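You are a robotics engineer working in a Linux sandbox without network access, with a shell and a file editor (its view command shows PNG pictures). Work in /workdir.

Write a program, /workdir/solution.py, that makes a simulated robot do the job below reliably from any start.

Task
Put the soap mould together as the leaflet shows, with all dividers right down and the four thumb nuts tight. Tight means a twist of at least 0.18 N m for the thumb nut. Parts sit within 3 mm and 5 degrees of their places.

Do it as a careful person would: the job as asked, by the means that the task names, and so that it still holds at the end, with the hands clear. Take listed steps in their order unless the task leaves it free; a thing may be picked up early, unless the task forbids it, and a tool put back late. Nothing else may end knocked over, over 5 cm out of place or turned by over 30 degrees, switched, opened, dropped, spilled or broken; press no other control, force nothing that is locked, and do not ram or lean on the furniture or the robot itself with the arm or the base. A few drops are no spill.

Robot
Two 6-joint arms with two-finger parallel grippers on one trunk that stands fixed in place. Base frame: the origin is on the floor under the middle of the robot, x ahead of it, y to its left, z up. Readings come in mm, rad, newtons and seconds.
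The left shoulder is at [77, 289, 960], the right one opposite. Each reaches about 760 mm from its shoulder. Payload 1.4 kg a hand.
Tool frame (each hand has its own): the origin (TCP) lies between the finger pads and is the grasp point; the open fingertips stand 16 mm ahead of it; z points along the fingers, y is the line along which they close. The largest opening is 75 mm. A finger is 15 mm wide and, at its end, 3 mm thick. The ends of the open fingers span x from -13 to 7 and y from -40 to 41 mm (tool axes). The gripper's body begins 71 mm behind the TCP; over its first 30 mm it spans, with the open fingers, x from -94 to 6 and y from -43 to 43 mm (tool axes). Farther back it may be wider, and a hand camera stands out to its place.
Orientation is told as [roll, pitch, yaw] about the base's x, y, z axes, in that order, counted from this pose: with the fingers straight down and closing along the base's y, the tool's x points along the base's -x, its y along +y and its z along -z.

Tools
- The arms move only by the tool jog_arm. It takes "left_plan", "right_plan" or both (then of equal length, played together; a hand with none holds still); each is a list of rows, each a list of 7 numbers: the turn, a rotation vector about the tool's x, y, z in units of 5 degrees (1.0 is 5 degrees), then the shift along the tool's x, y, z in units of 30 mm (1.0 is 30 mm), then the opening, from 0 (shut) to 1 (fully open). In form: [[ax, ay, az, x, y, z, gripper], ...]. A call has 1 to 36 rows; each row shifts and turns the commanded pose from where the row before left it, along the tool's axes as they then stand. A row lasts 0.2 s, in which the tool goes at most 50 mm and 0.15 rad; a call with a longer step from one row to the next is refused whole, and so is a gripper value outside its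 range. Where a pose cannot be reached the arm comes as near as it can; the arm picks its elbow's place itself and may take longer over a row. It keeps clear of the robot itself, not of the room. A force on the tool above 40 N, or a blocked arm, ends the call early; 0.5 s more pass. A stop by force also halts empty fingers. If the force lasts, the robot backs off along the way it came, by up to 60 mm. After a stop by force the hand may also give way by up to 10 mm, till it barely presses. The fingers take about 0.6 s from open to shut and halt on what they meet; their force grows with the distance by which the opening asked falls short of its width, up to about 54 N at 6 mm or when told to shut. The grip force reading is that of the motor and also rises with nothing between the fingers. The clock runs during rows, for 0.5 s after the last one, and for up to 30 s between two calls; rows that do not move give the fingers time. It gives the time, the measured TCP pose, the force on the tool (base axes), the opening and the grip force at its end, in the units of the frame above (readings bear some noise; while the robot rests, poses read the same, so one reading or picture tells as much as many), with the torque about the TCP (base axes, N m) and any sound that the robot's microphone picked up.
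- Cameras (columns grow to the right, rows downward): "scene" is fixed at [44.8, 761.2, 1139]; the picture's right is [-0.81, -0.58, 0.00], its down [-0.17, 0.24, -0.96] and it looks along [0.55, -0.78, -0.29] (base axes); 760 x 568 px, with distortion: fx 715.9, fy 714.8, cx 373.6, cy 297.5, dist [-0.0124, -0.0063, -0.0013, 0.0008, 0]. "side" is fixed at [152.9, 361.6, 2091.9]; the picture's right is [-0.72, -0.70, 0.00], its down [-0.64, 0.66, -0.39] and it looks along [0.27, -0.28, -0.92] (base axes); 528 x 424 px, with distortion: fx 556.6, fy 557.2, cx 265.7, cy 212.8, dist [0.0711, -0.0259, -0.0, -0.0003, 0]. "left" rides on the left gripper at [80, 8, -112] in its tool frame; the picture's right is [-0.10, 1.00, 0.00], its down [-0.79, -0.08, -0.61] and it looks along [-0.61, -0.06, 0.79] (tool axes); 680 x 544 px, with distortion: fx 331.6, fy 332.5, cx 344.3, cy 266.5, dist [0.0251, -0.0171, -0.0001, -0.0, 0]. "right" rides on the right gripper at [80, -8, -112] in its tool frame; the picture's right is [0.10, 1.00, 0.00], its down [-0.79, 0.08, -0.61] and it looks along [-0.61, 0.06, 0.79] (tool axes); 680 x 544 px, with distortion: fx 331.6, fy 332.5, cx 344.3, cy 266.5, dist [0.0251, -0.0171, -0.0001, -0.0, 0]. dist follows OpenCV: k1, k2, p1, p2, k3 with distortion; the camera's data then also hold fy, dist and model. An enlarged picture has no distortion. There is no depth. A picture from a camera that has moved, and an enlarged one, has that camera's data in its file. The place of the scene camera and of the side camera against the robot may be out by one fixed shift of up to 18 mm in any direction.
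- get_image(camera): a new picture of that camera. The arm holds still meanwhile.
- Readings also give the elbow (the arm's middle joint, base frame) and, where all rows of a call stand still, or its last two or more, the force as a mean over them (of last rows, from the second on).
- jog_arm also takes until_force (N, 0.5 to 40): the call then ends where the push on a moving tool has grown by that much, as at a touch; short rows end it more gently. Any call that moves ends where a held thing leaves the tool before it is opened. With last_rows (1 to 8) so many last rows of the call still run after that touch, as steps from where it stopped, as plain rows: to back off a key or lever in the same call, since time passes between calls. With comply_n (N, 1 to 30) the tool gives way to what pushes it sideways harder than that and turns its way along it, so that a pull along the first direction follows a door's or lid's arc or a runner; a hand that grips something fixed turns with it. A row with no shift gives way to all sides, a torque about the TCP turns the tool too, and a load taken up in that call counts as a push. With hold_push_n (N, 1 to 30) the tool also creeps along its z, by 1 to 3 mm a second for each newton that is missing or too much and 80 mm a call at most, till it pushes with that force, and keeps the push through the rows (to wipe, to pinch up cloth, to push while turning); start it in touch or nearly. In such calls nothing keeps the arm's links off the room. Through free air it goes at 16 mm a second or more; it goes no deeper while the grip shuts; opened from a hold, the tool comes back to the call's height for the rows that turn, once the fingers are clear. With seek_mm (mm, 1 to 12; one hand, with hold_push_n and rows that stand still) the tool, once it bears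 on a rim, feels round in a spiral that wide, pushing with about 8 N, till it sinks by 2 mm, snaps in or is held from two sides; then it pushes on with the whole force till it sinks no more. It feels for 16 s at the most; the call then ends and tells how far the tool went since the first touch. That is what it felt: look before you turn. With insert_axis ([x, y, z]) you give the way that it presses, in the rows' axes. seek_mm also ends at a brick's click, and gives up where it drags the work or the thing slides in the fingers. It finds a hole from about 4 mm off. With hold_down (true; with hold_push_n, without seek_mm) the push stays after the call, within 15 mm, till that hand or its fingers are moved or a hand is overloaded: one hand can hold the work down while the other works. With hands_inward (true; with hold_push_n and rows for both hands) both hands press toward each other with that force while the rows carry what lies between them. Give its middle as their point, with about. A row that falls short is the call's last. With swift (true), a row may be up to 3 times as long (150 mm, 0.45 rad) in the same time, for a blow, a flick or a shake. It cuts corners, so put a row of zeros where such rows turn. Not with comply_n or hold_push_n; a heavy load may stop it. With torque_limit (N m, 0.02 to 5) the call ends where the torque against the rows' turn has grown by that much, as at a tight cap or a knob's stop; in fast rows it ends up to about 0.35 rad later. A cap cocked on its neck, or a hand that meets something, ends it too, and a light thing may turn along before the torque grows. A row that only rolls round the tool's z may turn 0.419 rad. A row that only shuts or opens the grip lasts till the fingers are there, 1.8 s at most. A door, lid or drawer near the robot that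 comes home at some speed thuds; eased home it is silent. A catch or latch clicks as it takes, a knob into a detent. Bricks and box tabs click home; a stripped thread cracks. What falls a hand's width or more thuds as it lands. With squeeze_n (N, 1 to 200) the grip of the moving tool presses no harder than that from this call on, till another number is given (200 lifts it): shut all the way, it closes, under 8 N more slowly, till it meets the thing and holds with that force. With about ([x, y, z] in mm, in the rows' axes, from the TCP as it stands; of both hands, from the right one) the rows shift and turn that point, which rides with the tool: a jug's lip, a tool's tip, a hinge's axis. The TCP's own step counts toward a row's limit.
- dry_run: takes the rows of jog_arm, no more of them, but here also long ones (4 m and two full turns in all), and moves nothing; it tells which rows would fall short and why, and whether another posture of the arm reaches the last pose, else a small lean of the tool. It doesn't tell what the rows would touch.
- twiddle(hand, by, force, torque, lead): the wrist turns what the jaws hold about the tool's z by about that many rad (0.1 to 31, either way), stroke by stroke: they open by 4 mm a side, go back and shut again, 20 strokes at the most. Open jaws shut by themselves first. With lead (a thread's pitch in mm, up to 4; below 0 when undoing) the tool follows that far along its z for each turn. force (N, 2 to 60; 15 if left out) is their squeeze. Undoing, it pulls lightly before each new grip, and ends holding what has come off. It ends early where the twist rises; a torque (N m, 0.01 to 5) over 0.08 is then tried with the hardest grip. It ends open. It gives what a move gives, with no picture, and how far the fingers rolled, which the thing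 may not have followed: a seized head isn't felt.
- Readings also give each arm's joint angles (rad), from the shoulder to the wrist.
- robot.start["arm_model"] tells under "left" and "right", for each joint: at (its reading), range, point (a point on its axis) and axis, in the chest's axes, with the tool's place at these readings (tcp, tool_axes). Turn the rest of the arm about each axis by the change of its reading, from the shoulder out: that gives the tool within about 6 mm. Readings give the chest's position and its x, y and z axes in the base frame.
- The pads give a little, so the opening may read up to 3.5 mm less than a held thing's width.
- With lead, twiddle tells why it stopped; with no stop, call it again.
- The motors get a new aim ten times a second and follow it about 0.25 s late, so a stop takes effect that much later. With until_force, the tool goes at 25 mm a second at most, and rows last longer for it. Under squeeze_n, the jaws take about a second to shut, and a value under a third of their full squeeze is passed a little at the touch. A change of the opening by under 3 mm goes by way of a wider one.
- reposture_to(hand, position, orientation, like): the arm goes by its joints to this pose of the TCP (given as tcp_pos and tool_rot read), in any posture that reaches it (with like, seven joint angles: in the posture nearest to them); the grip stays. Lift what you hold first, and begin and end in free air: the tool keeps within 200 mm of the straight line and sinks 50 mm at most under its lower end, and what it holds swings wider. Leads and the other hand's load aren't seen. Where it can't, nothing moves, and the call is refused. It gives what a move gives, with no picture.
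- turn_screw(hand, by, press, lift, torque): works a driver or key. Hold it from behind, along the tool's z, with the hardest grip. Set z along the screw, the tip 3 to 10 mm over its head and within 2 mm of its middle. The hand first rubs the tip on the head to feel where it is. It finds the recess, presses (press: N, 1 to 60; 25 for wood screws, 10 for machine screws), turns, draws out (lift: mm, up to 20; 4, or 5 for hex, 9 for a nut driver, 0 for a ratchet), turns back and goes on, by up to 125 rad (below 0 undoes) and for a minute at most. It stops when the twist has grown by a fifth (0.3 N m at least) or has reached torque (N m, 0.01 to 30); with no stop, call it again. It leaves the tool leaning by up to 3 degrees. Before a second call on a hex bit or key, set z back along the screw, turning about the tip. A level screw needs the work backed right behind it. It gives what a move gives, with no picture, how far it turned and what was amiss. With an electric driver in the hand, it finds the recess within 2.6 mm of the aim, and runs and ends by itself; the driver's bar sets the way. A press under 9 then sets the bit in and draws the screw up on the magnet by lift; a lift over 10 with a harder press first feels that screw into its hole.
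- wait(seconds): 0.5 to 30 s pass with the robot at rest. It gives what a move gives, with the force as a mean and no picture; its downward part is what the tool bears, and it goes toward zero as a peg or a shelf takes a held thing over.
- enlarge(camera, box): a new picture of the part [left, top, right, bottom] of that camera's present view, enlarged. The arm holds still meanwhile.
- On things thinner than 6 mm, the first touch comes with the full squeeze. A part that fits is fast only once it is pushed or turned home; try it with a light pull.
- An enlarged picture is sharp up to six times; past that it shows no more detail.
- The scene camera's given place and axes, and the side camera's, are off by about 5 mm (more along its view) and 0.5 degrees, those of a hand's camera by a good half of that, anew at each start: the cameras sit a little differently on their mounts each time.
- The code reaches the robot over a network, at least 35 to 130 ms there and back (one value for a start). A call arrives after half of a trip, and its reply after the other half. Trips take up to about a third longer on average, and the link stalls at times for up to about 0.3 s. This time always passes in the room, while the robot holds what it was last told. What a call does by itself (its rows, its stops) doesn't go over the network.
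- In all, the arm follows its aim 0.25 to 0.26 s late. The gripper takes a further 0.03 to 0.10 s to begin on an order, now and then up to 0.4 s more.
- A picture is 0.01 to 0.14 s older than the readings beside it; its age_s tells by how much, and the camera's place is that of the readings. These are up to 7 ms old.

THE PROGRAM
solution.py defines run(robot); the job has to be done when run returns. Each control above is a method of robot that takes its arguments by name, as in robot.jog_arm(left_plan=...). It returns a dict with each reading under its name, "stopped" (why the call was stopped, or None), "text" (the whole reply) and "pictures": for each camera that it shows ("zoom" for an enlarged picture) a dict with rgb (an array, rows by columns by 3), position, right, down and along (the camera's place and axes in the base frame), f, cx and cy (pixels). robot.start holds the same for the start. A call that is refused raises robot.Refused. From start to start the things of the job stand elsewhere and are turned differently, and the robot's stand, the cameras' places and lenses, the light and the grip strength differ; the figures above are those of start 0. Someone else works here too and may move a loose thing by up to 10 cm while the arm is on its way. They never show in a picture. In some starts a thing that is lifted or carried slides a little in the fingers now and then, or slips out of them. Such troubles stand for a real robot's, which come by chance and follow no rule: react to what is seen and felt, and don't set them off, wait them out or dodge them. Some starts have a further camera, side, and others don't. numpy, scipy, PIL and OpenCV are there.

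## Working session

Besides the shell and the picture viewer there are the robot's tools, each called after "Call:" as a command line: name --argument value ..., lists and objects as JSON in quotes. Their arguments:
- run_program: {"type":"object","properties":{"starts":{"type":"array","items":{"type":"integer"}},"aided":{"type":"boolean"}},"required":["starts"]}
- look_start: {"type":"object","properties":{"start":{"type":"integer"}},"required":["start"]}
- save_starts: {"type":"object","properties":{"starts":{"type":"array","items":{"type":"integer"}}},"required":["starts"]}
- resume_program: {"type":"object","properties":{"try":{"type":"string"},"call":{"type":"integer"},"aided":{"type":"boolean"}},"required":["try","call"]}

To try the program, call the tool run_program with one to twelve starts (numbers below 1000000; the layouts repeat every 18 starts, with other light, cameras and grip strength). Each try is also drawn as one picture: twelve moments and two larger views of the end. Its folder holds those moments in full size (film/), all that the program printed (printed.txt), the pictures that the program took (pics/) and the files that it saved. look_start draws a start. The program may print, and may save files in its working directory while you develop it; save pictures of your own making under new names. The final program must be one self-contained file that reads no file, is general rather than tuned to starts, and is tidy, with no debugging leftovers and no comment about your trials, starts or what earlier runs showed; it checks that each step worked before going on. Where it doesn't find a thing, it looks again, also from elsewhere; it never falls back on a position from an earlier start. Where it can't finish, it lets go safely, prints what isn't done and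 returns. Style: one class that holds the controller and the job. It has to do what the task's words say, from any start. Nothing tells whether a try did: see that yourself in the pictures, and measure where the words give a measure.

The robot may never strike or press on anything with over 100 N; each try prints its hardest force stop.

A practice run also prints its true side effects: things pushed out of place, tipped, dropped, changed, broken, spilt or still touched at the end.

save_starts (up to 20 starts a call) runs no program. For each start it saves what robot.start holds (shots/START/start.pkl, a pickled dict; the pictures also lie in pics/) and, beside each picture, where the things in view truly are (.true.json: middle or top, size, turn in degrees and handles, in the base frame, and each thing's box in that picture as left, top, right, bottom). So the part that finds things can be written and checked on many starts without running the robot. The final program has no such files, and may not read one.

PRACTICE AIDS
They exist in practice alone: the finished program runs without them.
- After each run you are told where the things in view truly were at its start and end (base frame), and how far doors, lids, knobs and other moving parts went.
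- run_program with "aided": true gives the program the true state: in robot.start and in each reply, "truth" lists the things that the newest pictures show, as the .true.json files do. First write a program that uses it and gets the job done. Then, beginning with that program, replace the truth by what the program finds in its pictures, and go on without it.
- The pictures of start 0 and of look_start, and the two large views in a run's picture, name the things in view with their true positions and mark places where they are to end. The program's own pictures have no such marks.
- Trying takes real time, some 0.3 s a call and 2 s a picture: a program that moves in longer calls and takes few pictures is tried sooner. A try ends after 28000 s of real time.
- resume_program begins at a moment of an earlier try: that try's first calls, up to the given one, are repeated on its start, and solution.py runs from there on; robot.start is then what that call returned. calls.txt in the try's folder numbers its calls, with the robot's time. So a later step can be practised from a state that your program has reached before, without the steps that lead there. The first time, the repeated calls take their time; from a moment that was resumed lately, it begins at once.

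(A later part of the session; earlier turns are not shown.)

```bash
cd /workdir && cat src/20_state.py src/30_vision.py
```

```text
class Setback(Exception):
    """A step that did not go as planned."""


class MouldAssembler:
    """The controller and the job."""

    def __init__(self, robot):
        self.robot = robot
        self.cov = np.zeros((0, 0))
        self.nodes, self.parts = [], []
        self.left, self.right = self.arms = [self.new_arm('left', 1), self.new_arm('right', -1)]
        self.read(robot.start)
        for arm in self.arms:
            arm.aim = arm.q
        self.ground = self.new_node('table', None, frame(PIVOT), [40, 40, 0.3, 5e-4, 5e-4, 0.1])
        self.board, self.base = self.new_part('board'), self.new_part('base')
        self.searches = self.drawings = 0
        self.kit = [self.new_part(kind) for kind, places in PLACES.items() for _ in places]

    # ------------------------------------------------------------------------ the estimate

    def new_node(self, name, parent, pose, spread, **more):
        """Adds something to the filter whose pose is kept relative to its parent."""
        at = slice(len(self.cov), len(self.cov) + len(spread))
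        self.cov = block_diag(self.cov, np.diag(np.square(spread)))
        self.nodes.append(Record(at=at, name=name, parent=parent, T=pose, **more))
        return self.nodes[-1]

    def new_arm(self, name, side):
        """An arm's errors: per joint an offset, sag, play and a passing wobble, and one shift."""
        start = self.robot.start
        tool = tool_pose(start[name + '_tcp_pos'], start[name + '_tool_rot'])
        spread = np.r_[[0.02] * 3, [0.05] * 3, [0.001, 0.003, 0.004, 0.004, 0.003, 0.001],
                       [0.002] * 6, WOBBLE, [10] * 3]
        arm = self.new_node(name, None, tool, spread, side=side, errors=np.zeros(27), q=None,
                            aim=None, opening=OPENING, slack=np.zeros(6), lag=LAG.copy(),
                            holding=None, anchored=False, tint=np.array([4.9, 0, -0.1]))
        arm.errors[7:10] = 0.001, 0.004, 0.004
        picture = start['pictures'][name]
        axes = np.array([picture['right'], picture['down'], picture['along']]).T
        mount = inverse(tool) @ frame(picture['position'], Rotation.from_matrix(axes).as_matrix())
        arm.camera = self.new_node(name + ' camera', arm, mount, [2] * 3 + [0.005] * 3,
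                                   focal=picture['f'], frame=np.array(picture['rgb'].shape[1::-1]),
                                   centre=np.array([picture['cx'], picture['cy']]))
        return arm

    def new_part(self, kind):
        self.parts.append(self.new_node(kind, self.ground, frame(), np.ones(6), shape=SHAPES[kind],
                                        known=False, doubted=False, place=None, done=False, evidence=0))
        return self.parts[-1]

    def read(self, reply):
        """Takes over the readings of a reply."""
        self.reply = reply
        for arm in self.arms:
            arm.width = reply[arm.name + '_gripper_width']
            self.sense(arm, np.array(reply[arm.name + '_joint angles'])[JOINTS],
                       tool_pose(reply[arm.name + '_tcp_pos'], reply[arm.name + '_tool_rot']))

    def sense(self, arm, q, tool):
        """Sets an arm's joint readings from rough ones and the finer reading of its tool."""
        pose, points, axes = chain(arm.side, q)
        weights = np.r_[[7.0] * 3, [1000.0] * 3]
        rows = weights[:, None] * jacobian(points, axes, pose[:3, 3])
        miss = weights * (step_between(pose, tool).reshape(2, 3) @ pose[:3, :3].T).ravel()
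        q = q + np.linalg.solve(rows.T @ rows + np.eye(6) / 0.0015 ** 2, rows.T @ miss)
        if arm.q is not None:
            arm.slack = np.clip(arm.slack + (q - arm.q) / 0.003, -1, 1)
            self.age_wobble(arm, np.linalg.norm(q - arm.q))
        arm.q = q
        self.refresh(arm)

    def age_wobble(self, arm, travel):
        keep = np.exp(-travel / 0.5)
        at = np.arange(18, 24) + arm.at.start
        arm.errors[18:24] *= keep
        self.cov[at] *= keep
        self.cov[:, at] *= keep
        self.cov[at, at] += (1 - keep ** 2) * WOBBLE ** 2

    def bend(self, arm, q, slack):
        """The matrix that turns an arm's errors into what its joints truly are off by."""
        torques = gravity_torques(*chain(arm.side, q))
        return np.hstack([np.eye(6), np.diag(torques), np.diag(slack), np.eye(6), np.zeros((6, 3))])

    def refresh(self, arm):
        bend = self.bend(arm, arm.q, arm.slack)
        arm.true_q = arm.q + bend @ arm.errors
        pose, points, axes = chain(arm.side, arm.true_q)
        shift = arm.errors[24:]
        arm.T, arm.links = shifted(pose, shift), points + shift
        arm.twist = jacobian(arm.links, axes, PIVOT) @ bend
        arm.twist[:3, 24:] = np.eye(3)

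    def pose(self, node):
        return np.eye(4) if node is None else self.pose(node.parent) @ node.T

    def twist(self, node):
        """How the node's pose changes with the filter's state."""
        if node is None:
            return np.zeros((6, len(self.cov)))
        result = self.twist(node.parent)
        if node.at is not None:
            result[:, node.at] += node.twist if node in self.arms else twist_of_step(self.pose(node))
        return result

    def attach(self, node, parent, turned=np.eye(4)):
        """Lets the node ride with another parent from now on, perhaps with other axes."""
        pose = self.pose(node) @ turned
        change = np.eye(len(self.cov))
        change[node.at] = np.linalg.solve(twist_of_step(pose), self.twist(node) - self.twist(parent))
        self.cov = change @ self.cov @ change.T
        node.parent, node.T = parent, inverse(self.pose(parent)) @ pose

    def put(self, node, parent, pose, spread):
        """Forgets all about the node and starts over from this pose."""
        self.cov[node.at] = 0
        self.cov[:, node.at] = 0
        node.parent, node.T = parent, inverse(self.pose(parent)) @ pose
        self.loosen(node, spread)

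    def loosen(self, node, spread):
        self.cov[node.at, node.at] += np.diag(np.square(spread))

    def snapshot(self):
        return self.cov.copy(), [(node, node.errors if node in self.arms else node.T)
                                 for node in self.nodes]

    def restore(self, snapshot, change=None):
        """Returns to a snapshot, with its state changed by the given vector."""
        self.cov = snapshot[0].copy()
        change = np.zeros(len(self.cov)) if change is None else change
        for node, value in snapshot[1]:
            if node in self.arms:
                node.errors = value + change[node.at]
                self.refresh(node)
            else:
                node.T = stepped(value, change[node.at])

    def impose(self, node, reference, wanted, spread):
        """Tells the filter that the node lies at this pose on the reference, within the spread."""
        pose = self.pose(node)
        rows = np.linalg.solve(twist_of_step(pose), self.twist(node) - self.twist(reference))
        gain = self.cov @ rows.T @ np.linalg.inv(rows @ self.cov @ rows.T + np.diag(np.square(spread)))
        self.restore(self.snapshot(), gain @ step_between(pose, self.pose(reference) @ wanted))
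        self.cov -= gain @ rows @ self.cov

    def relative(self, node, reference):
        return inverse(self.pose(reference)) @ self.pose(node)

    # ------------------------------------------------------------------------ seeing

    def photograph(self, arm, points=None):
        """A picture by the hand's camera, enlarged to the given points."""
        camera = arm.camera
        middle, half = camera.frame / 2, camera.frame / 2
        if points is not None:
            spots = pixels(camera, carry(inverse(self.pose(camera)), points))
            low, high = np.clip([spots.min(0) - 22, spots.max(0) + 22], 0, camera.frame)
            half = half * np.clip(((high - low) / camera.frame).max(), 0.25, 1)
            middle = np.clip((low + high) / 2, half, camera.frame - half)
        box = [int(round(edge)) for edge in (*(middle - half), *(middle + half))]
        picture = self.robot.enlarge(camera=arm.name, box=box)['pictures']['zoom']
        return self.new_view(arm, picture)

    def new_view(self, arm, picture):
        rgb = np.ascontiguousarray(picture['rgb'], np.uint8)
        view = Record(node=arm.camera, arm=arm, focal=picture['f'], tint=arm.tint, rgb=rgb,
                      centre=np.array([picture['cx'], picture['cy']]), chances=None, specks=None,
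                      smooth=cv2.GaussianBlur(rgb.astype(np.float32), (0, 0), 0.8))
        view.blocked = np.zeros(rgb.shape[:2], np.uint8)
        for each in self.arms:
            pieces = [carry(each.T, piece) for piece in self.hand_pieces(each.width, each is not arm)]
            if each is not arm:
                ball = corners((-38, -38, -38), (38, 38, 38))
                pieces += [np.vstack([ball + a, ball + b])
                           for a, b in zip(each.links[1:4], each.links[2:5])]
            self.paint(view.blocked, view, pieces)
        rim = 2 * int(view.focal / 90) + 1
        view.blocked = cv2.dilate(view.blocked, np.ones((rim, rim), np.uint8))
        return view

    @staticmethod
    def hand_pieces(width, whole=True):
        fingers = [(piece + width / 2 * Y) * [1, way, 1] for piece in FINGER for way in (1, -1)]
        return fingers + [PALM] + [MOTOR, CAMERA] * whole

    def paint(self, mask, view, pieces):
        """Marks where convex pieces lie in a view."""
        to_camera = inverse(self.pose(view.node))
        for piece in pieces:
            points = carry(to_camera, piece)
            if points[:, 2].min() > 10:
                cv2.fillConvexPoly(mask, cv2.convexHull(pixels(view, points).astype(np.int32)), 1)

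    def in_sight(self, view, points, solids):
        """The indices of the points that the view shows, and all points' pixels."""
        camera = self.pose(view.node)
        local = carry(inverse(camera), points)
        spots = pixels(view, local)
        limit = np.array(view.blocked.shape[::-1]) - 5
        shown = np.flatnonzero((local[:, 2] > 20) & np.all((spots > 4) & (spots < limit), 1))
        shown = shown[view.blocked[spots[shown, 1].astype(int), spots[shown, 0].astype(int)] == 0]
        if len(shown):
            shown = shown[~hidden(points[shown], camera[:3, 3], solids)]
        return shown, spots

    def solids(self, *more):
        parts = [part for part in self.parts if part.known or part in more]
        return [(self.pose(part), part.shape.boxes) for part in parts]

    def edges_in(self, view, part, solids):
        """The part's edge samples that the view should show."""
        shape, pose, camera = part.shape, self.pose(part), self.pose(view.node)
        points, outward, outline, crease = contour(shape, carry(inverse(pose), camera[:3, 3]))
        index = np.flatnonzero(outline | crease)
        index = index[self.in_sight(view, carry(pose, points[index]), solids)[0]]
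        if len(index) < 4:
            return None
        to_camera = inverse(camera) @ pose
        spots, ahead, outside = (pixels(view, carry(to_camera, points[index] + 0.1 * offset))
                                 for offset in (0, shape.along[index], outward[index]))
        tangents = unit(ahead - spots)
        normals = tangents[:, ::-1] * [1, -1]
        normals *= np.where(((outside - spots) * normals).sum(1) < 0, -1, 1)[:, None]
        bold = (outline | shape.mark)[index]
        underside = np.minimum(shape.first @ pose[2, :3], shape.second @ pose[2, :3])[index] < -0.7
        return Record(view=view, part=part, index=index, points=points[index], spots=spots, tangents=tangents,
                      normals=normals, colours=shape.colours[index], bold=bold,
                      trust=np.where(bold & ~underside, 1, 0.3), detail=shape.detail[index])

    def misfit(self, edges, lines):
        """How far (px) the samples lie from the given lines, and its slope against a twist."""
        camera = self.pose(edges.view.node)
        world = carry(self.pose(edges.part), edges.points)
        local = carry(inverse(camera), world)
        slope = np.c_[edges.normals, -(edges.normals * local[:, :2]).sum(1) / local[:, 2]]
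        slope = slope * (edges.view.focal / local[:, 2:]) @ camera[:3, :3].T
        miss = lines - (pixels(edges.view, local) * edges.normals).sum(1)
        return miss, np.c_[slope, np.cross(world - PIVOT, slope)]

    def doubt(self, edges):
        """How far (px) the filter expects the samples to be off."""
        rows = self.misfit(edges, 0)[1] @ (self.twist(edges.part) - self.twist(edges.view.node))
        return np.sqrt(np.percentile((rows @ self.cov * rows).sum(1), 75))

    @staticmethod
    def trace(edges, width):
        """Looks across each sample for the picture's likeliest edge within about width px."""
        span = int(2.3 * width) + 4
        across = np.arange(-span, span + 1)[None, :, None] * edges.normals[:, None]
        profile = sum(sample(edges.view.smooth, (edges.spots + way * edges.tangents)[:, None] + across)
                      for way in (-1.5, 0, 1.5)) / 3
        slope = (profile[:, 2:] - profile[:, :-2]) / 2
        steepness = np.sqrt(slope.mean(2) ** 2 + 6 * slope.var(2))
        strength = steepness[:, 1:-1] * 130 / (profile[:, 2:-2].mean(2) + 40)
        alike = likeness(colour_features(profile) - edges.view.tint, edges.colours[:, None], 2)
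        inside, outside = alike[:, :-4], alike[:, 4:]
        before, here, after = steepness[:, :-2], steepness[:, 1:-1], steepness[:, 2:]
        offsets = np.arange(-span + 2, span - 1)
        merit = np.sqrt(np.minimum(strength, 25)) * np.exp(-0.5 * (offsets / width) ** 2)
        merit *= (0.1 + inside * (1 - 0.7 * outside * edges.bold[:, None]))
        merit *= (here >= before) & (here > after) & (strength > 1.3)
        best = np.arange(len(merit)), merit.argmax(1)
        curve = np.minimum(before[best] - 2 * here[best] + after[best], -1e-6)
        edges.offsets = offsets[best[1]] + np.clip(0.5 * (before[best] - after[best]) / curve, -1, 1)
        edges.lines = (edges.spots * edges.normals).sum(1) + edges.offsets
        edges.strength = np.minimum(1, strength[best] / 7) * (merit[best] > 0)
        edges.alike = inside[best]
        edges.weights = edges.strength * edges.trust * np.minimum(1, 0.25 + 2 * edges.alike)
        edges.width = width

    def evidence(self, edges):
        """The normal equations of the samples for a twist, each edge being off a little as a whole."""
        miss, slope = self.misfit(edges, edges.lines)
        scale, rows = 0.55 * edges.width, np.c_[slope, miss]
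        weights = edges.weights / (1 + (miss / scale) ** 2) ** 2 / (TUNE.sample * scale) ** 2
        segments = edges.part.shape.segments[edges.index]
        blur = np.hypot(TUNE.px, TUNE.mm * np.linalg.norm(slope[:, :3], axis=1))
        shared = blur[:, None] * np.c_[segments[:, None] == np.unique(segments), TUNE.dilate * edges.bold]
        mixed = shared.T * weights @ rows
        return rows.T * weights @ rows - mixed.T @ np.linalg.solve(
            shared.T * weights @ shared + np.eye(len(mixed)), mixed)

    def fit(self, views, parts, narrowing=0.6):
        """Refines the whole estimate by the parts' edges in the views; returns those edges."""
        start, total = self.snapshot(), np.zeros(len(self.cov))
        pairs = [(view, part, None) for view in views for part in parts]
        while True:
            solids, found = self.solids(*parts), []
            for view, part, width in pairs:
                edges = self.edges_in(view, part, solids)
                if edges is not None:
                    width = width or np.clip(2 * self.doubt(edges) + TUNE.extra * view.focal / 300, 2.5, 24)
                    self.trace(edges, width)
                    edges.chain = self.twist(part) - self.twist(view.node)
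                    found.append(edges)
            for _ in range(2):
                information, pull = np.zeros_like(self.cov), np.zeros(len(total))
                for edges in found:
                    evidence = self.evidence(edges)
                    information += edges.chain.T @ evidence[:6, :6] @ edges.chain
                    pull += edges.chain.T @ evidence[:6, 6]
                spread = np.linalg.solve(np.eye(len(total)) + self.cov @ information, self.cov)
                total = spread @ (pull + information @ total)
                self.restore(start, total)
            if all(edges.width <= TUNE.final for edges in found):
                break
            pairs = [(edges.view, edges.part, max(TUNE.final, narrowing * edges.width)) for edges in found]
        self.cov = (spread + spread.T) / 2
        return found

    def marks(self, edges):
        """How well the picture confirms each sample, from 0 to 1."""
        miss = self.misfit(edges, edges.lines)[0] / (0.8 + edges.view.focal / 700)
        return (np.exp(-0.5 * miss ** 2) * np.minimum(1, 2.5 * edges.strength)
                * np.minimum(1, 0.3 + 4 * edges.alike))

    def agreement(self, found, part):
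        """The share of the part's edges that the pictures confirm, and their number of samples."""
        found = [edges for edges in found if edges.part is part]
        count = sum(edges.trust.sum() for edges in found)
        return float(sum(edges.trust @ self.marks(edges) for edges in found) / max(count, 1)), int(count)

    def weigh_flip(self, view, part):
        """Turns a part over if the pictures so far speak for its other side."""
        pose = part.T
        for part.T, sign in ((pose @ part.shape.flip, -1), (pose, 1)):
            edges = self.edges_in(view, part, self.solids())
            if edges is not None:
                self.trace(edges, 1.5)
                part.evidence += sign * (edges.trust * (self.marks(edges) - 0.45))[edges.detail].sum()
        if part.evidence < 0:
            self.attach(part, part.parent, part.shape.flip)
            part.evidence = -part.evidence
            self.note('flipped', part, part.evidence)

    def note_tint(self, view):
        """Takes the board's colour in the view as the reference for all other colours."""
        if self.board.known:
            grid = carry(self.pose(self.board), np.mgrid[-420:421:12, -130:131:12, 0:1].reshape(3, -1).T)
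        else:
            grid = np.mgrid[-80:61:8, -300:301:8, 0:1].reshape(3, -1).T - PLATE * Z
            grid = grid + self.pose(self.base)[:3, 3]
        shown, spots = self.in_sight(view, grid, self.solids())
        if len(shown) > 40:
            features = colour_features(sample(view.smooth, spots[None, shown]))[0]
            features = features[np.all(abs(features - view.tint) < (0.7, 0.15, 0.15), 1)]
            if len(features) > 0.4 * len(shown):
                view.tint = view.arm.tint = np.median(features, 0)
                view.chances = None

    def keep(self, view):
        """Gives a view its own place in the filter, so that it can be searched later."""
        view.node = self.new_node('view', view.node, frame(), np.zeros(6))
        self.attach(view.node, self.ground)
        return view

    def drop_views(self):
        kept = [node for node in self.nodes if node.name != 'view']
        self.nodes, self.cov = kept, self.cov[:kept[-1].at.stop, :kept[-1].at.stop]
```

```bash
cd /workdir && cat src/40_finding.py src/50_motion.py
```

```text
    # ------------------------------------------------------------------------ finding

    def floor(self, points, below=None):
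        """The height of the table, the board or the base under each point."""
        points = np.atleast_2d(points)
        heights = np.full(len(points), TABLE)
        for part in (self.board, self.base):
            if part is below:
                break
            if part.known:
                pose = self.pose(part)
                local = (points[:, :2] - pose[:2, 3]) @ pose[:2, :2]
                heights[np.all(abs(local) < part.shape.size[:2] / 2, 1)] = pose[2, 3]
        return heights

    @staticmethod
    def chances(view):
        """Each pixel's chance of showing each class of colour."""
        if view.chances is None:
            features = colour_features(view.smooth) - view.tint.astype(np.float32)
            alike = np.stack([likeness(features, k) ** 1.5 for k in range(CLASSES.index('steel'))])
            view.chances = alike / (alike.sum(0) + 0.01)
        return view.chances

    def plan_of(self, views, images, height):
        """The mean of the views' images on a level plane, seen from above, without known parts."""
        total, seen = np.zeros((2, *PLAN_CELLS), np.float32)
        for view, image in zip(views, images):
            blocked = view.blocked.copy()
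            self.paint(blocked, view, [carry(self.pose(part), part.shape.corners)
                                       for part in self.kit
                                       if part.known and (self.base.known or part.parent is not self.base)])
            to_camera = inverse(self.pose(view.node))
            plane = np.c_[CELL * to_camera[:3, 1], CELL * to_camera[:3, 0],
                          carry(to_camera, [*PLAN_CORNER, height])]
            lens = np.array([[view.focal, 0, view.centre[0]], [0, view.focal, view.centre[1]], Z])
            free = (blocked == 0).astype(np.float32)
            warped = cv2.warpPerspective(np.dstack([image * free, free]), lens @ plane, PLAN_CELLS[::-1],
                                         flags=cv2.INTER_LINEAR | cv2.WARP_INVERSE_MAP)
            x, y = np.ogrid[:PLAN_CELLS[0], :PLAN_CELLS[1]]
            depth = plane[2, 0] * y + plane[2, 1] * x + plane[2, 2]
            weight = (depth > 30) * np.minimum(1, (300 / np.maximum(depth, 1)) ** 2)
            total += warped[..., 0] * weight
            seen += warped[..., 1] * weight
        return total / (seen + 0.05)

    def guess_base(self, view):
        """Where a view most likely shows a pale sheet in a frame of pine."""
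        features = colour_features(view.smooth) - view.tint.astype(np.float32)
        warmth = np.clip((features[..., 1] - features[..., 2] - 0.25) / 0.2, 0, 1)
        pine, pale = (self.plan_of([view], [tone * np.clip((features[..., 0] - least) / 0.4, 0, 1)],
                                   BOARD + PLATE) for tone, least in ((warmth, -0.6), (1 - warmth, 0)))
        angles, scores = np.radians(np.arange(0, 180, 5)), []
        for angle in angles:
            sheet, plate, around = (footprint(*size, angle, 76)
                                    for size in ((218, 107), (280, 200), (320, 240)))
            border = correlate(pine - pale, plate - sheet) - correlate(pine, around - plate)
            scores.append(np.minimum(border, 1.5 * correlate(pale - pine, sheet)))
        _, x, y, angle = peaks(np.array(scores), angles, 1, (1, 1))[0]
        angle = heading(self.pose(self.base)) + wrapped(angle - heading(self.pose(self.base)), np.pi)
        return frame((x, y, BOARD + PLATE), turn(Z, angle))

    def find_base(self, view):
        """Anchors a view on the base, however far the wrist is off; tells whether that worked."""
        base, arm, before, tint, trials = self.base, view.arm, self.snapshot(), view.tint, []
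        mould = [base] + [part for part in self.kit if part.parent is base]
        for tilt in itertools.product((0,) if arm.anchored else (0, -0.06, 0.06), repeat=2):
            guess = np.zeros(len(self.cov))
            guess[arm.at][3:5] = tilt
            self.restore(before, guess)
            view.tint, known = tint, base.known
            pose = self.guess_base(view)
            if not known:
                self.put(base, self.ground, pose, [2, 2, 0.3, 0.001, 0.001, 0.02])
            self.impose(base, view.node, inverse(self.pose(view.node)) @ pose, [7, 7, 30, 0.2, 0.2, 0.05])
            base.known = True
            self.note_tint(view)
            share, count = self.agreement(self.fit([view], mould, 0.8), base)
            trials.append((share * min(1, count / (150 if len(mould) == 1 else 60)), self.snapshot(), view.tint))
            base.known = known
            if trials[-1][0] > 0.85:
                break
        share, after, found_tint = max(trials, key=lambda trial: trial[0])
        found = share > 0.72
        self.restore(after if found else before)
        view.tint = arm.tint = found_tint if found else tint
        base.known |= found
        return found

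    def find_board(self, views):
        """Finds the board by its rim; that also tells the arms' errors far from the base."""
        grey, pale = (self.plan_of(views, [self.chances(view)[CLASSES.index(name)] for view in views],
                                   BOARD) for name in ('board', 'table'))
        angles, scores = np.radians(np.arange(-98, -81, 1.0)), []
        for angle in angles:
            inner, board, around = (footprint(860 + rim, 280 + rim, angle, 196) for rim in (-50, 0, 50))
            scores.append(correlate(grey - pale, board - inner) + correlate(pale - grey, around - board))
        _, x, y, angle = peaks(np.array(scores), angles, 1, (1, 1))[0]
        before = self.snapshot()
        self.put(self.board, self.ground, frame((x, y, BOARD), turn(Z, angle)),
                 [6, 4, 0.3, 0.001, 0.001, 0.01])
        found = self.fit(views, [self.board, self.base])
        self.board.known = self.agreement(found, self.board)[0] > 0.5
        if not self.board.known:
            self.restore(before)

    def unexplained(self, view, colour):
        """Each pixel's chance of showing something of this colour other than the base."""
        if colour == 'black':  # shade is as dark as a nut, so go by the contrast with what is around
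            if view.specks is None:
                features = colour_features(view.smooth) - view.tint.astype(np.float32)
                size = int(view.focal / 6)
                depth = cv2.morphologyEx(features[..., 0].copy(), cv2.MORPH_BLACKHAT, np.ones((size, size)))
                warmth = features[..., 1] - features[..., 2]
                view.specks = np.clip((depth - 0.3) / 0.3, 0, 1) * np.clip((0.55 - warmth) / 0.15, 0, 1)
            return view.specks
        covered = np.zeros_like(view.blocked)
        if colour in ('pine', 'white'):
            self.paint(covered, view, [carry(self.pose(self.base), self.base.shape.corners)])
        return self.chances(view)[CLASSES.index(colour)] * (1 - np.float32(0.6) * covered)

    def guesses(self, kind, views):
        """Likely places of parts of a kind, best first, each with the poses that it may stand for."""
        shape, found = SHAPES[kind], []
        images = [self.unexplained(view, shape.colour) for view in views]
        cells = PLAN_CORNER + CELL * np.moveaxis(np.indices(PLAN_CELLS), 0, -1)
        board = self.pose(self.board)
        right, back = np.moveaxis((cells - board[:2, 3]) @ board[:2, :2], -1, 0)
        on_table = (right < WALL - 15) & (-160 < back) & (back < np.where(abs(right) < 225, 160, 290))
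        for lying in (0, 1) if kind != 'nut' else (0,):
            length, width, height = shape.size[[0, 1 + lying, 2 - lying]]
            low, high = (self.plan_of(views, images, BOARD - 3 + share * height)
                         for share in (0.4, 0.85))
            solid = np.sqrt(low * high)
            angles = np.radians(np.arange(0, 180, 2.5 if kind != 'nut' else 180))
            radius, scores = int(length / 2 / CELL) + 22, []
            for angle in angles:
                body, near, around = (footprint(length + rim, width + more * rim, angle, radius)
                                      for rim, more in ((-2, 0.5), (6, 3), (24, 1.5)))
                scores.append(correlate(solid, body) - correlate(solid, np.maximum(around - near, 0)))
            for score, x, y, angle in peaks(on_table * scores, angles, 4, (length, width + 24)):
                found.append((score - 0.1 * lying, resting(kind, x, y, self.floor([x, y])[0], angle, lying)))
        return sorted(found, key=lambda guess: -guess[0])

    def merit(self, found, part):
        """How well the pictures bear a part out, by its edges and by its colour within and around."""
        inside, outside = [], []
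        for edges in found:
            if edges.part is part:
                image = self.unexplained(edges.view, part.shape.colour)
                own = edges.bold & (edges.colours == CLASSES.index(part.shape.colour))
                mask = np.zeros_like(edges.view.blocked)
                self.paint(mask, edges.view, [carry(self.pose(part), part.shape.corners)])
                spots = edges.spots[own] + 4 * edges.normals[own]
                if own.any():
                    beyond = sample(mask, spots[None])[0] == 0
                    outside += list(sample(image, spots[None])[0][beyond])
                    inside += list(sample(image, (edges.spots - 2.5 * edges.normals)[None, own])[0])
        share, count = self.agreement(found, part)
        return (share + np.mean(inside) - np.mean(outside or [0])) / 2 if count > 15 and inside else 0

    def restart(self, part, pose):
        """Lets a part's estimate begin anew from a rough pose."""
        spread = [3, 3, 3, 0.15, 0.15, 0.001] if part.name == 'nut' else [5, 3, 3, 0.12, 0.03, 0.025]
        self.put(part, self.ground, pose, spread)

    def trial(self, part, views, pose):
        """Fits the part from this pose without keeping anything; gives the merit and the pose."""
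        before, parent = self.snapshot(), part.parent
        self.restart(part, pose)
        solids = self.solids(part)
        shown = [(self.edges_in(view, part, solids), view) for view in views]
        shown = [(len(edges.spots) * np.ptp(edges.spots, axis=0).max(), view)
                 for edges, view in shown if edges is not None]
        found = self.fit([view for _, view in sorted(shown, key=lambda pair: -pair[0])[:3]], [part])
        merit, fitted, part.parent = self.merit(found, part), part.T, parent
        self.restore(before)
        return Record(merit=merit, pose=self.pose(self.ground) @ fitted)

    def find_part(self, part, views, thorough):
        """Searches the views for a part whose place isn't known."""
        trials = []
        for score, poses in self.guesses(part.name, views)[:4]:
            if score > 0.12 and all(trial.merit < 0.72 for trial in trials):
                trials += [self.trial(part, views, pose) for pose in poses[:2]]
                if thorough and all(trial.merit < 0.75 for trial in trials):
                    trials += [self.trial(part, views, pose) for pose in poses[2:]]
                self.note('trials', part, score, poses[0][:2, 3], np.array([trial.merit for trial in trials[-len(poses):]]))
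        best = max(trials, key=lambda trial: trial.merit, default=None)
        if best and best.merit > 0.48:
            self.restart(part, best.pose)
            part.known, part.evidence = True, 0
            part.doubted = part.name == 'nut' and best.merit < 0.75 and not thorough
            self.note('found', part, round(best.merit, 2))
            for view in views:
                self.fit([view], [part])
                self.weigh_flip(view, part)
    # ------------------------------------------------------------------------ moving

    def joints(self, arm, pose):
        """The joint readings at which the hand truly has this pose."""
        q = joints_for(arm.side, shifted(pose, -arm.errors[24:]))
        q = q - self.bend(arm, q, arm.slack) @ arm.errors
        if not np.all((q > LOWEST) & (q < HIGHEST)):
            raise Setback('a pose is out of the reach of the %s arm' % arm.name)
        return q

    def strain(self, arm, *tools):
        """How near poses, or arrays of them, bring the arm to its limits; infinite beyond."""
        q = joints_for(arm.side, shifted(np.array(tools), -arm.errors[24:])) - (arm.true_q - arm.q)
        margin = np.minimum(q - LOWEST, HIGHEST - q).min((0, -1))
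        return np.where(margin > 0.07, 6 * np.maximum(0, 0.3 - margin), np.inf)

    def send(self, aims, **options):
        """Plays joint aims, given for one arm or both, as rows; raises Setback at a stop."""
        rows, longest = {arm: [] for arm in aims}, np.array([44, 0.135]) * (3 if 'swift' in options else 1)
        for targets in zip(*aims.values()):
            steps = [step_between(chain(arm.side, arm.aim)[0], chain(arm.side, target)[0])
                     for arm, target in zip(aims, targets)]
            count = 1 + int((np.linalg.norm(np.reshape(steps, (-1, 2, 3)), axis=2) / longest).max())
            for arm, target in zip(aims, targets):
                poses = [chain(arm.side, q)[0] for q in np.linspace(arm.aim, target, count + 1)]
                for step in map(step_between, poses, poses[1:]):
                    rows[arm].append([*(np.degrees(step[3:]) / 5).tolist(), *(step[:3] / 30).tolist(),
                                      float(arm.opening / OPENING)])
                arm.aim = target
        for first in range(0, len(rows[arm]), 36):
            try:
                self.read(self.robot.jog_arm(**{arm.name + '_plan': rows[arm][first:first + 36]
                                                for arm in aims}, **options))
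                trouble = self.reply['stopped']
            except self.robot.Refused as refusal:
                trouble = str(refusal)
            if trouble:
                for arm in self.arms:
                    self.regain(arm)
                raise Setback('the arm was stopped: ' + trouble)

    @staticmethod
    def slack_aim(arm):
        """The aim at which the arm stays where it is and pushes nowhere."""
        return arm.q + arm.lag.mean(0) * friction_scale(arm.side, arm.q)

    def regain(self, arm):
        """Sets the arm's aim anew after a call that left it unknown."""
        aim = self.slack_aim(arm)
        pose = chain(arm.side, aim)[0]
        angles = Rotation.from_matrix(pose[:3, :3] @ DOWN).as_euler('xyz')
        with contextlib.suppress(self.robot.Refused):
            self.read(self.robot.reposture_to(hand=arm.name, position=pose[:3, 3].tolist(),
                                              orientation=angles.tolist()))
        arm.aim = aim

    def bias(self, arm, force=np.zeros(3), point=None):
        """What the aims must lead by to bear the load and to push with a force at a point."""
        pose, points, axes = chain(arm.side, arm.q)
        if arm.holding:
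            point = carry(pose, arm.holding.T[:3, 3]) if point is None else point
            force = force + WEIGHTS[arm.holding.name] * Z
        torques = jacobian(points, axes, pose[:3, 3] if point is None else point)[:3].T @ force
        return torques / STIFFNESS

    def lead(self, arm, path, force):
        """The aims that make the joints follow a path in spite of their friction."""
        anchor, arm.ways, aims = arm.q, np.zeros(6), []
        for q in path:
            moved = abs(q - anchor) > STEP
            arm.ways = np.where(moved, np.sign(q - anchor), arm.ways)
            anchor = np.where(moved, q, anchor)
            lag = np.select([arm.ways > 0, arm.ways < 0], arm.lag, arm.lag.mean(0))
            aims.append(q + lag * friction_scale(arm.side, q))
        return np.array(aims) + self.bias(arm, force)

    def follow(self, paths, learn=0.0, force=np.zeros(3), pause=False, **options):
        """Takes one arm or both along paths of joint readings; learns their lag in free air.

        With pause, the fingers first get the time to reach their opening.
        """
        starts, count = {arm: arm.q for arm in paths}, max(map(len, paths.values())) + 1
        self.send({arm: [*[arm.aim] * pause, *self.lead(arm, [*path, *[path[-1]] * (count - len(path))], force)]
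                   for arm, path in paths.items()}, **options)
        for arm, path in paths.items():
            self.note('follow', arm, path, starts[arm], learn)
            change = learn * np.clip(path[-1] - arm.q, -0.015, 0.015) * [arm.ways > 0, arm.ways < 0]
            arm.lag = np.clip(arm.lag + change, LAG - 0.016, LAG + 0.016)

    def descent(self, arm, goal, speed, last_speed):
        """The joint path down to a pose, in mm a row, that gets right above it early on."""
        drop = arm.T[2, 3] - goal[2, 3]
        count = int(2 * abs(drop) / (speed + last_speed)) + 3
        shares = np.cumsum(np.linspace(speed, last_speed, count))
        above = shifted(goal, drop * Z)
        return [self.joints(arm, shifted(between(arm.T, above, min(1, 3 * share)), -share * drop * Z))
                for share in shares / shares[-1]]

    def straight(self, arm, goal, speed):
        """The joint path for a straight way at a top speed in mm a row."""
        step = step_between(arm.T, goal)
        length = max(np.linalg.norm(step[:3]), 250 * np.linalg.norm(step[3:]))
        return [self.joints(arm, between(arm.T, goal, share)) for share in eased(1.5 * length / speed)]

    def line(self, arm, goal, speed=10, **options):
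        self.follow({arm: self.straight(arm, goal, speed)}, **options)

    def grip(self, arm, opening, squeeze=None):
        """Works the fingers while the arm rests slack where it is."""
        arm.opening = opening
        self.send({arm: [self.slack_aim(arm)] * 2}, **({'squeeze_n': squeeze} if squeeze else {}))

    # ------------------------------------------------------------------------ keeping clear

    def obstacles(self, arm, without=(), other_arm=True):
        """Points on everything that this arm has to keep clear of."""
        clouds = [carry(self.pose(part), part.shape.skin) for part in self.parts
                  if part.known and part is not arm.holding and part not in without]
        if self.board.known:
            clouds.append(carry(self.pose(self.board), LEAFLET))
        if not other_arm:
            return np.vstack(clouds)
        other = self.other(arm)
        ball = 45 * unit(corners((-1, -1, -1), (1, 1, 1)))
        clouds += [carry(other.T, box_skin(piece.min(0) - 15, piece.max(0) + 15, 20))
                   for piece in self.hand_pieces(other.width)]
        clouds += [centre + ball for centre in np.linspace(other.links[2:4], other.links[3:5], 8).reshape(-1, 3)]
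        return np.vstack(clouds)

    def clearance(self, pose, width, cloud, load=None):
        """The gap between a hand, with a load given as (shape, pose in the hand), and the room."""
        local = carry(inverse(pose), cloud)
        gaps, outline = [hand_gap(local, width)], np.vstack(self.hand_pieces(width))
        if load:
            gaps.append(box_distance(carry(inverse(load[1]), local), load[0].bounds[None]))
            outline = np.vstack([outline, carry(load[1], load[0].corners)])
        outline = carry(pose, outline)
        gaps.append((outline[:, 2] - self.floor(outline)).min() + 1.5)
        if self.board.known:
            gaps.append(WALL - carry(inverse(self.pose(self.board)), outline)[:, 0].max())
        return min(gaps)

    def hand_at(self, arm, q):
        return shifted(chain(arm.side, q + arm.true_q - arm.q)[0], arm.errors[24:])

    def route(self, arm, goal):
        """A joint path to these readings, raised as far as it takes to pass over everything."""
        cloud, width, routes = self.obstacles(arm), max(arm.width, arm.opening), []
        load = arm.holding and (arm.holding.shape, arm.holding.T)
        least = [self.clearance(self.hand_at(arm, q), width, cloud, load) - 2 for q in (arm.q, goal)]
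        for detour in DETOURS:
            stops = np.clip([arm.q, *(detour + [arm.q, goal]), goal], LOWEST + 0.02, HIGHEST - 0.02)
            marks = np.cumsum(np.r_[0, 1e-3 + np.linalg.norm(np.diff(stops, axis=0) * LEVERS, axis=1)])
            worst = 99
            for share in np.arange(10, marks[-1], 18):
                pose = self.hand_at(arm, np.array([np.interp(share, marks, column) for column in stops.T]))
                needed = min(18, least[0] + share / 6, least[1] + (marks[-1] - share) / 6)
                worst = min(worst, self.clearance(pose, width, cloud, load) - needed)
                if worst < -6:
                    break
            shares = eased(1.5 * marks[-1] / 42 + 1) * marks[-1]
            routes.append((worst, np.array([np.interp(shares, marks, column) for column in stops.T]).T))
            if max(route[0] for route in routes) > (0 if len(routes) < 16 else -6):
                return max(routes, key=lambda route: route[0])[1]
        raise Setback('there is no free way for the %s arm' % arm.name)

    def travel(self, arm, pose):
        self.travel_both({arm: self.joints(arm, pose)})

    def travel_both(self, goals):
        """Takes the arms to joint readings, both at once unless one has to make way first."""
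        while goals:
            paths = {}
            for arm, goal in goals.items():
                with contextlib.suppress(Setback):
                    paths[arm] = self.route(arm, goal)
            if not paths:
                raise Setback('there is no free way for the %s arm' % arm.name)
            self.follow(paths)
            for arm in paths:
                if abs(goals.pop(arm) - arm.q).max() > 0.06:
                    self.regain(arm)
                    self.follow({arm: self.route(arm, paths[arm][-1])})

    def other(self, arm):
        return self.left if arm is self.right else self.right
```

```bash
cd /workdir && cat src/60_survey.py src/70_base.py src/80_planning.py
```

```text
    # ------------------------------------------------------------------------ looking

    def look(self, arm, points=None, parts=None):
        """Takes a picture and refines the estimate by it."""
        view = self.photograph(arm, points)
        self.interpret([view], parts)
        return view

    def interpret(self, views, parts=None):
        """Fits the parts to views of one moment; notes in each how well it bears each part out."""
        for view in views:
            self.note_tint(view)
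        parts, before = [part for part in parts or self.parts if part.known], self.snapshot()

        def attempt(fitted, shaken=(), slid=None, slide=None):
            self.restore(before)
            for node in shaken:
                self.shake(node)
            if slid:
                slid.T = stepped(slid.T, slide)
                self.loosen(slid, [1.5, 0, 1.5, 0, 0.03, 0])
            found = self.fit(views, fitted)
            seen = {part: self.agreement(found, part) for part in fitted}
            each = [{part: self.agreement([edges for edges in found if edges.view is view], part)
                     for part in fitted} for view in views]
            return Record(total=sum(share * count for share, count in seen.values()), seen=seen,
                          each=each, state=self.snapshot(), how=(shaken, slid, slide))

        def better(old, new, doubtful):
            margin = 0.06 * min(old.seen[part][1] for part in doubtful) + 0.01 * old.total
            return new if new.total > old.total + margin else old

        best = attempt(parts)
        poor = [part for part, (share, count) in best.seen.items() if share < 0.72 and count > 20]
        if poor:
            loose = [part for part in poor if not part.done and part.parent not in self.arms]
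            best = better(best, attempt(parts, [*loose, self.ground, *[view.arm for view in views]]), poor)
        for index, view in enumerate(views):
            held = self.other(view.arm).holding
            if held in parts and best.each[index][held][0] < 0.72:
                slides = [np.r_[x, 0, z, 0, tilt, 0] for x, z, tilt in SLIDES]
                best = better(best, max((attempt(parts, best.how[0], held, slide) for slide in slides),
                                        key=lambda each: each.total), [held])
        self.restore(best.state)
        sound = [part for part, (share, count) in best.seen.items() if share > 0.45 or count < 12]
        if len(sound) < len(parts):
            attempt(sound, *best.how)
        for part, (share, count) in best.seen.items():
            part.doubted = share < 0.35 and count > 40 or part.doubted and (share < 0.8 or count < 20)
            if part in self.kit and part.parent is self.ground and share > 0.6 and abs(part.evidence) < 40:
                self.weigh_flip(views[0], part)
        for view, view.seen in zip(views, best.each):
            self.note('look', view.arm, view, best.how)

    def shake(self, node):
        """Allows for a larger error than usual."""
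        if node in self.arms:
            self.loosen(node, np.r_[np.zeros(18), 3 * WOBBLE, np.zeros(3)])
        else:
            self.loosen(node, [4, 4, 3, 0.04, 0.04, 0.03] if node in self.kit else [4, 4, 0, 0, 0, 0.015])

    def survey(self, outlooks, thorough=False):
        """Looks over the table with both hands and searches for all that isn't known."""
        views = []
        for index in outlooks:
            for arm in self.arms:
                arm.opening = 0
            self.travel_both({arm: OUTLOOKS[index] for arm in self.arms})
            for arm in self.arms:
                if arm.anchored and self.base.known:
                    views.append(self.keep(self.look(arm)))
                else:
                    view = self.photograph(arm)
                    arm.anchored |= self.find_base(view)
                    views += [self.keep(view)] if arm.anchored else []
            if len(views) > 3 and self.base.known and not self.board.known:
                self.find_board(views)
                for view in views:
                    self.note_tint(view)
        for part in sorted(self.kit, key=lambda part: SEARCH_ORDER.index(part.name)):
            if not part.known and self.board.known:
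                self.find_part(part, views, thorough)
        self.drop_views()
        return views

    def park(self, *arms):
        arms = [arm for arm in arms if abs(arm.q - PARKED).max() > 0.1]
        if arms:
            self.travel_both({arm: PARKED for arm in arms})

    # ------------------------------------------------------------------------ drawing the base near

    def base_astray(self):
        """Whether the bare base stands too far off, or too askew, for both arms to work on it."""
        aside, back, _ = self.relative(self.base, self.board)[:3, 3]
        askew = wrapped(heading(self.relative(self.base, self.board)), np.pi)
        return not any(part.done for part in self.kit) and self.drawings < 3 and (
            abs(aside) > 45 or abs(back + self.base_inset()) > 15 or abs(askew) > 0.12)

    def base_inset(self):
        """How far from the board's middle toward the robot the base should stand."""
        return np.clip(self.pose(self.board)[0, 3] - 400, 20, 75)

    def base_ways(self):
        """Ways to slide the base to where both arms reach it, as lists of its poses, best first."""
        board, start, ways = self.pose(self.board), self.pose(self.base), []
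        cloud = np.vstack([carry(self.pose(part), part.shape.skin) for part in self.parts
                           if part.known and part is not self.base and not part.done]
                          + [carry(board, LEAFLET)])
        cloud = cloud[cloud[:, 2] < BOARD + 40]
        outline = np.array([[(-140, -100, -99), (140, 100, 99)]])
        for aside, half in itertools.product(range(-30, 31, 10), (0, np.pi)):
            goal = board @ frame((aside, -self.base_inset(), PLATE), turn(Z, half))
            swing = wrapped(heading(goal) - heading(start))
            if abs(swing) < 2:
                count = 1.5 * max(np.linalg.norm(goal[:3, 3] - start[:3, 3]), 146 * abs(swing)) / 12
                poses = [frame(start[:3, 3] + share * (goal[:3, 3] - start[:3, 3]),
                               turn(Z, share * swing) @ start[:3, :3]) for share in eased(count)]
                gaps = [min(15, box_distance(carry(inverse(pose), cloud), outline)) for pose in poses]
                ways.append((abs(goal[1, 3]) / 5 + abs(swing) - min(gaps) - gaps[-1], poses))
        return [poses for _, poses in sorted(ways, key=lambda way: way[0])]

    def stud_way(self, arm, stud, poses, cloud):
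        """The hand's poses that hold a stud while the base takes the given poses, or None."""
        tips = [carry(pose, [*stud, STUD_TOP - 10]) for pose in [self.pose(self.base), *poses]]
        outward = tips[0] - arm.links[0]
        for lean in np.radians((0, 10, 20, 30, 40)):
            rotation = turn(Z, np.arctan2(outward[1], outward[0])) @ turn(Y, -lean) @ DOWN
            tools = [frame(tip - 6 * rotation[:, 2], rotation) for tip in tips]
            above = tools[0] @ frame(-45 * Z)
            if (self.strain(arm, above, *tools) < 1.2
                    and all(self.clearance(tool, 20, cloud) > 5 for tool in tools[::4])):
                return Record(cost=lean, tools=tools, above=above, stud=stud)
        return None

    def draw_base(self):
        """Slides the base near and square, with each hand on one of its studs."""
        self.drawings += 1
        clouds = {arm: self.obstacles(arm, [self.base], False) for arm in self.arms}
        for poses in self.base_ways():
            ways = [[self.stud_way(arm, stud, poses, clouds[arm]) for stud in STUDS] for arm in self.arms]
            pairs = [(left, right) for left, right in itertools.product(*ways) if left and right
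                     and min(a[1, 3] - b[1, 3] for a, b in zip(left.tools, right.tools)) > 150]
            if pairs:
                break
        else:
            raise Setback('the base cannot be reached')
        pair = dict(zip(self.arms, min(pairs, key=lambda pair: pair[0].cost + pair[1].cost)))
        on_base = {arm: inverse(self.pose(self.base)) @ way.tools[0] for arm, way in pair.items()}
        for arm in self.arms:
            arm.opening = 26
            self.travel(arm, pair[arm].above)
            if self.look(arm).seen[self.base][0] < 0.5:
                self.base.known = False
                raise Setback('the base is not where it was')
        for arm in self.arms:
            self.line(arm, self.pose(self.base) @ on_base[arm])
            arm.opening = 0
        self.send({arm: [arm.aim] * 2 for arm in self.arms}, squeeze_n=18)
        self.note('studs', self.left.width, self.right.width)
        held = all(2 < arm.width < 8 for arm in self.arms)
        if held:
            studs = {arm: inverse(arm.T) @ self.pose(self.base) @ [*pair[arm].stud, 0, 1] for arm in self.arms}
            paths = {arm: [self.joints(arm, tool) for tool in pair[arm].tools[1:]] for arm in self.arms}
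            self.follow(paths)
            self.send({arm: np.linspace(arm.aim, arm.aim + np.clip(paths[arm][-1] - arm.q, -0.06, 0.06), 4)
                       for arm in self.arms})
            left, right = (arm.T[:3, :3] @ studs[arm][:3] + arm.T[:3, 3] for arm in self.arms)
            seen, modelled = left - right, pair[self.left].stud - pair[self.right].stud
            rotation = turn(Z, np.arctan2(seen[1], seen[0]) - np.arctan2(modelled[1], modelled[0]))
            centre = (left + right) / 2 - rotation[:, :2] @ (pair[self.left].stud + pair[self.right].stud) / 2
            self.put(self.base, self.ground, frame([*centre[:2], self.pose(self.base)[2, 3]], rotation),
                     [4, 4, 0.3, 0.001, 0.001, 0.03])
        for arm in self.arms:
            arm.opening = 26
        self.send({arm: [self.slack_aim(arm)] * 2 for arm in self.arms})
        self.follow({arm: self.straight(arm, arm.T @ frame(-40 * Z), 20) for arm in self.arms})
        for arm in self.arms:
            self.look(arm)


    # ------------------------------------------------------------------------ planning

    def opening_for(self, tool, width, cloud):
        """The opening with which the hand can come to this pose and leave it, or None."""
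        for gap in (9, 6, 4):
            if all(self.clearance(tool @ frame(-back * Z), width + 2 * gap, cloud) > 2
                   for back in (0, 20, 45)):
                return min(width + 2 * gap, OPENING)
        return None

    def reach(self, arm, tools, rise):
        """The cost of coming down to tool poses from a height and of backing off from them."""
        costs = self.strain(arm, tools, tools @ frame(-45 * Z), shifted(tools, rise * Z))
        return np.where(tools[..., 2, 2] < -0.5, costs, np.inf)

    def placing_costs(self, arm, part, place, tools):
        """For each hold, the cost of fitting the part in its place and the symmetry it takes."""
        if part.name == 'nut':
            return self.screwing_costs(arm, place, tools)
        goals = self.pose(self.base) @ place @ np.array(SYMMETRIES[part.name])
        costs = 1.5 * self.reach(arm, goals[:, None] @ tools, STAGES[part.name][0].lifts.mean() + 20)
        return costs.min(0), goals[costs.argmin(0)]

    def endings(self, part, place):
        """For each arm, the cost of each hold for fitting the part; infinite where it can't."""
        holds, endings = HOLDS[part.name], {}
        for arm in self.arms:
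            cloud = self.obstacles(arm, [part], False)
            costs, goals = self.placing_costs(arm, part, place, holds.tools)
            endings[arm] = np.full(len(costs), np.inf)
            for index in cheapest(costs + holds.costs, 200):
                if self.clearance(goals[index] @ holds.tools[index], holds.widths[index] + 12, cloud) > 2:
                    endings[arm][index] = costs[index] + holds.costs[index]
        return endings

    def takes(self, arm, part, onward, count):
        """The best ways to pick the part up, given what each hold costs afterwards."""
        holds, cloud, found = HOLDS[part.name], self.obstacles(arm, [part], False), []
        tools = self.pose(part) @ holds.rolled
        costs = self.reach(arm, tools, 36) + 4 * abs(holds.rolls) + onward[:, None]
        costs += self.racked(part) * (holds.rolls != 0)
        for index, roll in cheapest(costs, 400):
            if all(take.index != index for take in found):
                width = holds.widths[index] + 14 * abs(holds.rolls[roll])
                opening = self.opening_for(tools[index, roll], width, cloud)
                if opening:
                    found.append(Record(arm=arm, part=part, index=index, cost=costs[index, roll],
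                                        on_part=holds.rolled[index, roll], roll=holds.rolls[roll],
                                        hold=holds.tools[index], width=holds.widths[index],
                                        opening=opening, direct=False, origin=self.pose(part)))
            if len(found) == count:
                break
        return found

    def spots(self, part):
        """Free and level poses on the board or the bare base where the part can wait upright."""
        cloud, size, poses = self.obstacles(self.left, [part], False), part.shape.size, []
        centres = carry(self.pose(self.board), np.mgrid[-330:331:30, -120:61:30, 0:1].reshape(3, -1).T)
        if all(other.name == 'end' for other in self.kit if other.done):
            on_base = carry(self.pose(self.base), np.mgrid[-70:71:35, -40:41:40, 0:1].reshape(3, -1).T)
            centres = np.vstack([centres, on_base])
        feet, around = (corners(-reach, reach)[::2] for reach in (0.35 * size + 5, 0.5 * size + 12))
        for centre in centres:
            near = cloud[np.linalg.norm(cloud - centre, axis=1) < size[0] / 2 + 60]
            for angle in np.radians(np.arange(0, 360, 30)):
                pose = self.pose(self.base) @ frame(rotation=turn(Z, angle))
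                pose[:3, 3] = centre + size[2] / 2 * Z
                if (np.all(abs(self.floor(carry(pose, feet)) - centre[2]) < 2)
                        and np.all(self.floor(carry(pose, around)) < centre[2] + 2)
                        and box_distance(carry(inverse(pose), near), part.shape.bounds[None]) > 14):
                    poses.append(pose)
        return np.array(poses).reshape(-1, 4, 4)

    def stopover(self, take, spots, endings):
        """The best spot to leave the part for a better hold, as (cost, pose, opening), or None."""
        holds, cloud = HOLDS[take.part.name], self.obstacles(take.arm, [take.part], False)
        if take.part.name != 'nut':
            spots = (spots[:, None] @ np.array(SYMMETRIES[take.part.name])).reshape(-1, 4, 4)
        seconds = [(arm, index) for arm in self.arms for index in cheapest(endings[arm], 24)]
        costs = np.array([endings[arm][index] + self.reach(arm, spots @ holds.tools[index], 30)
                          for arm, index in seconds]).reshape(len(seconds), len(spots))
        costs = costs + self.reach(take.arm, spots @ take.hold, 30)
        for second, spot in cheapest(costs, 60):
            index = seconds[second][1]
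            opening = self.opening_for(spots[spot] @ take.hold, take.width, cloud)
            if opening and self.opening_for(spots[spot] @ holds.tools[index], holds.widths[index], cloud):
                return costs[second, spot], spots[spot], opening
        return None

    def meeting(self, take, endings):
        """The best way to pass the part to the other hand, as (cost, pose, its take), or None."""
        holds, giver, taker = HOLDS[take.part.name], take.arm, self.other(take.arm)
        later = np.where(holds.tools[:, 2, 2] < -0.6, REGRIP + 1 + holds.costs, np.inf)
        onward, poses, options = np.minimum(endings[taker], later), MEETINGS @ inverse(take.hold), []
        offers = self.strain(giver, MEETINGS, MEETINGS @ frame(-45 * Z)) + 1 + MEETINGS[:, 2, 2]
        poses, offers = poses[offers < np.inf], offers[offers < np.inf]
        fingers = carry(take.hold, hand_skin(take.width + 6))
        for index in cheapest(onward, 300):
            tool, width = holds.tools[index], holds.widths[index]
            if all(hand_gap(carry(inverse(tool @ frame(-back * Z)), fingers), width + 16) > room
                   for back, room in ((0, 4), (25, 8), (50, 8))):
                costs = offers + self.strain(taker, poses @ tool, poses @ tool @ frame(-50 * Z))
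                for spot in cheapest(costs, 8):
                    if self.arms_apart({giver: poses[spot] @ take.hold, taker: poses[spot] @ tool}):
                        options.append((costs[spot] + onward[index], poses[spot], Record(
                            arm=taker, part=take.part, hold=tool, width=width, opening=width + 16,
                            direct=endings[taker][index] <= later[index], origin=None)))
                        break
            if len(options) == 6:
                break
        return min(options, key=lambda option: option[0], default=None)

    def arms_apart(self, tools):
        """Whether the arms keep to their sides, and clear of all below, with the hands at these poses."""
        links = [chain(arm.side, joints_for(arm.side, tool))[1][2:5] for arm, tool in tools.items()]
        gap = np.linalg.norm(links[0][:, None] - links[1], axis=2).min()
        sides = sum(arm.side * points[2, 1] for arm, points in zip(tools, links))
        return gap > 170 and sides > 100 and min(points[:, 2].min() for points in links) > BOARD + 140

    def plan(self, parts, place):
        """The best way to pick up one of the parts: for its place, a stop on the way or a handover."""
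        endings, holds = self.endings(parts[0], place), HOLDS[parts[0].name]
        options = [take for part in parts for arm in self.arms
                   for take in self.takes(arm, part, endings[arm], 1)]
        for take in options:
            take.direct = True
        for part in parts:
            if min([take.cost for take in options], default=np.inf) > REGRIP:
                spots = self.spots(part)
                for take in [take for arm in self.arms
                             for take in self.takes(arm, part, REGRIP + holds.costs / 2, 5)]:
                    stop = self.stopover(take, spots, endings)
                    take.cost += stop[0] if stop else np.inf
                    options.append(take)
        if all(take.cost == np.inf for take in options):
            for take in [take for part in parts for arm in self.arms
                         for take in self.takes(arm, part, REGRIP + holds.costs / 3, 10)]:
                meeting = self.meeting(take, endings)
                take.cost += meeting[0] if meeting else np.inf
                options.append(take)
        best = min(options, key=lambda take: take.cost, default=None)
        return best if best and best.cost < np.inf else None
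```

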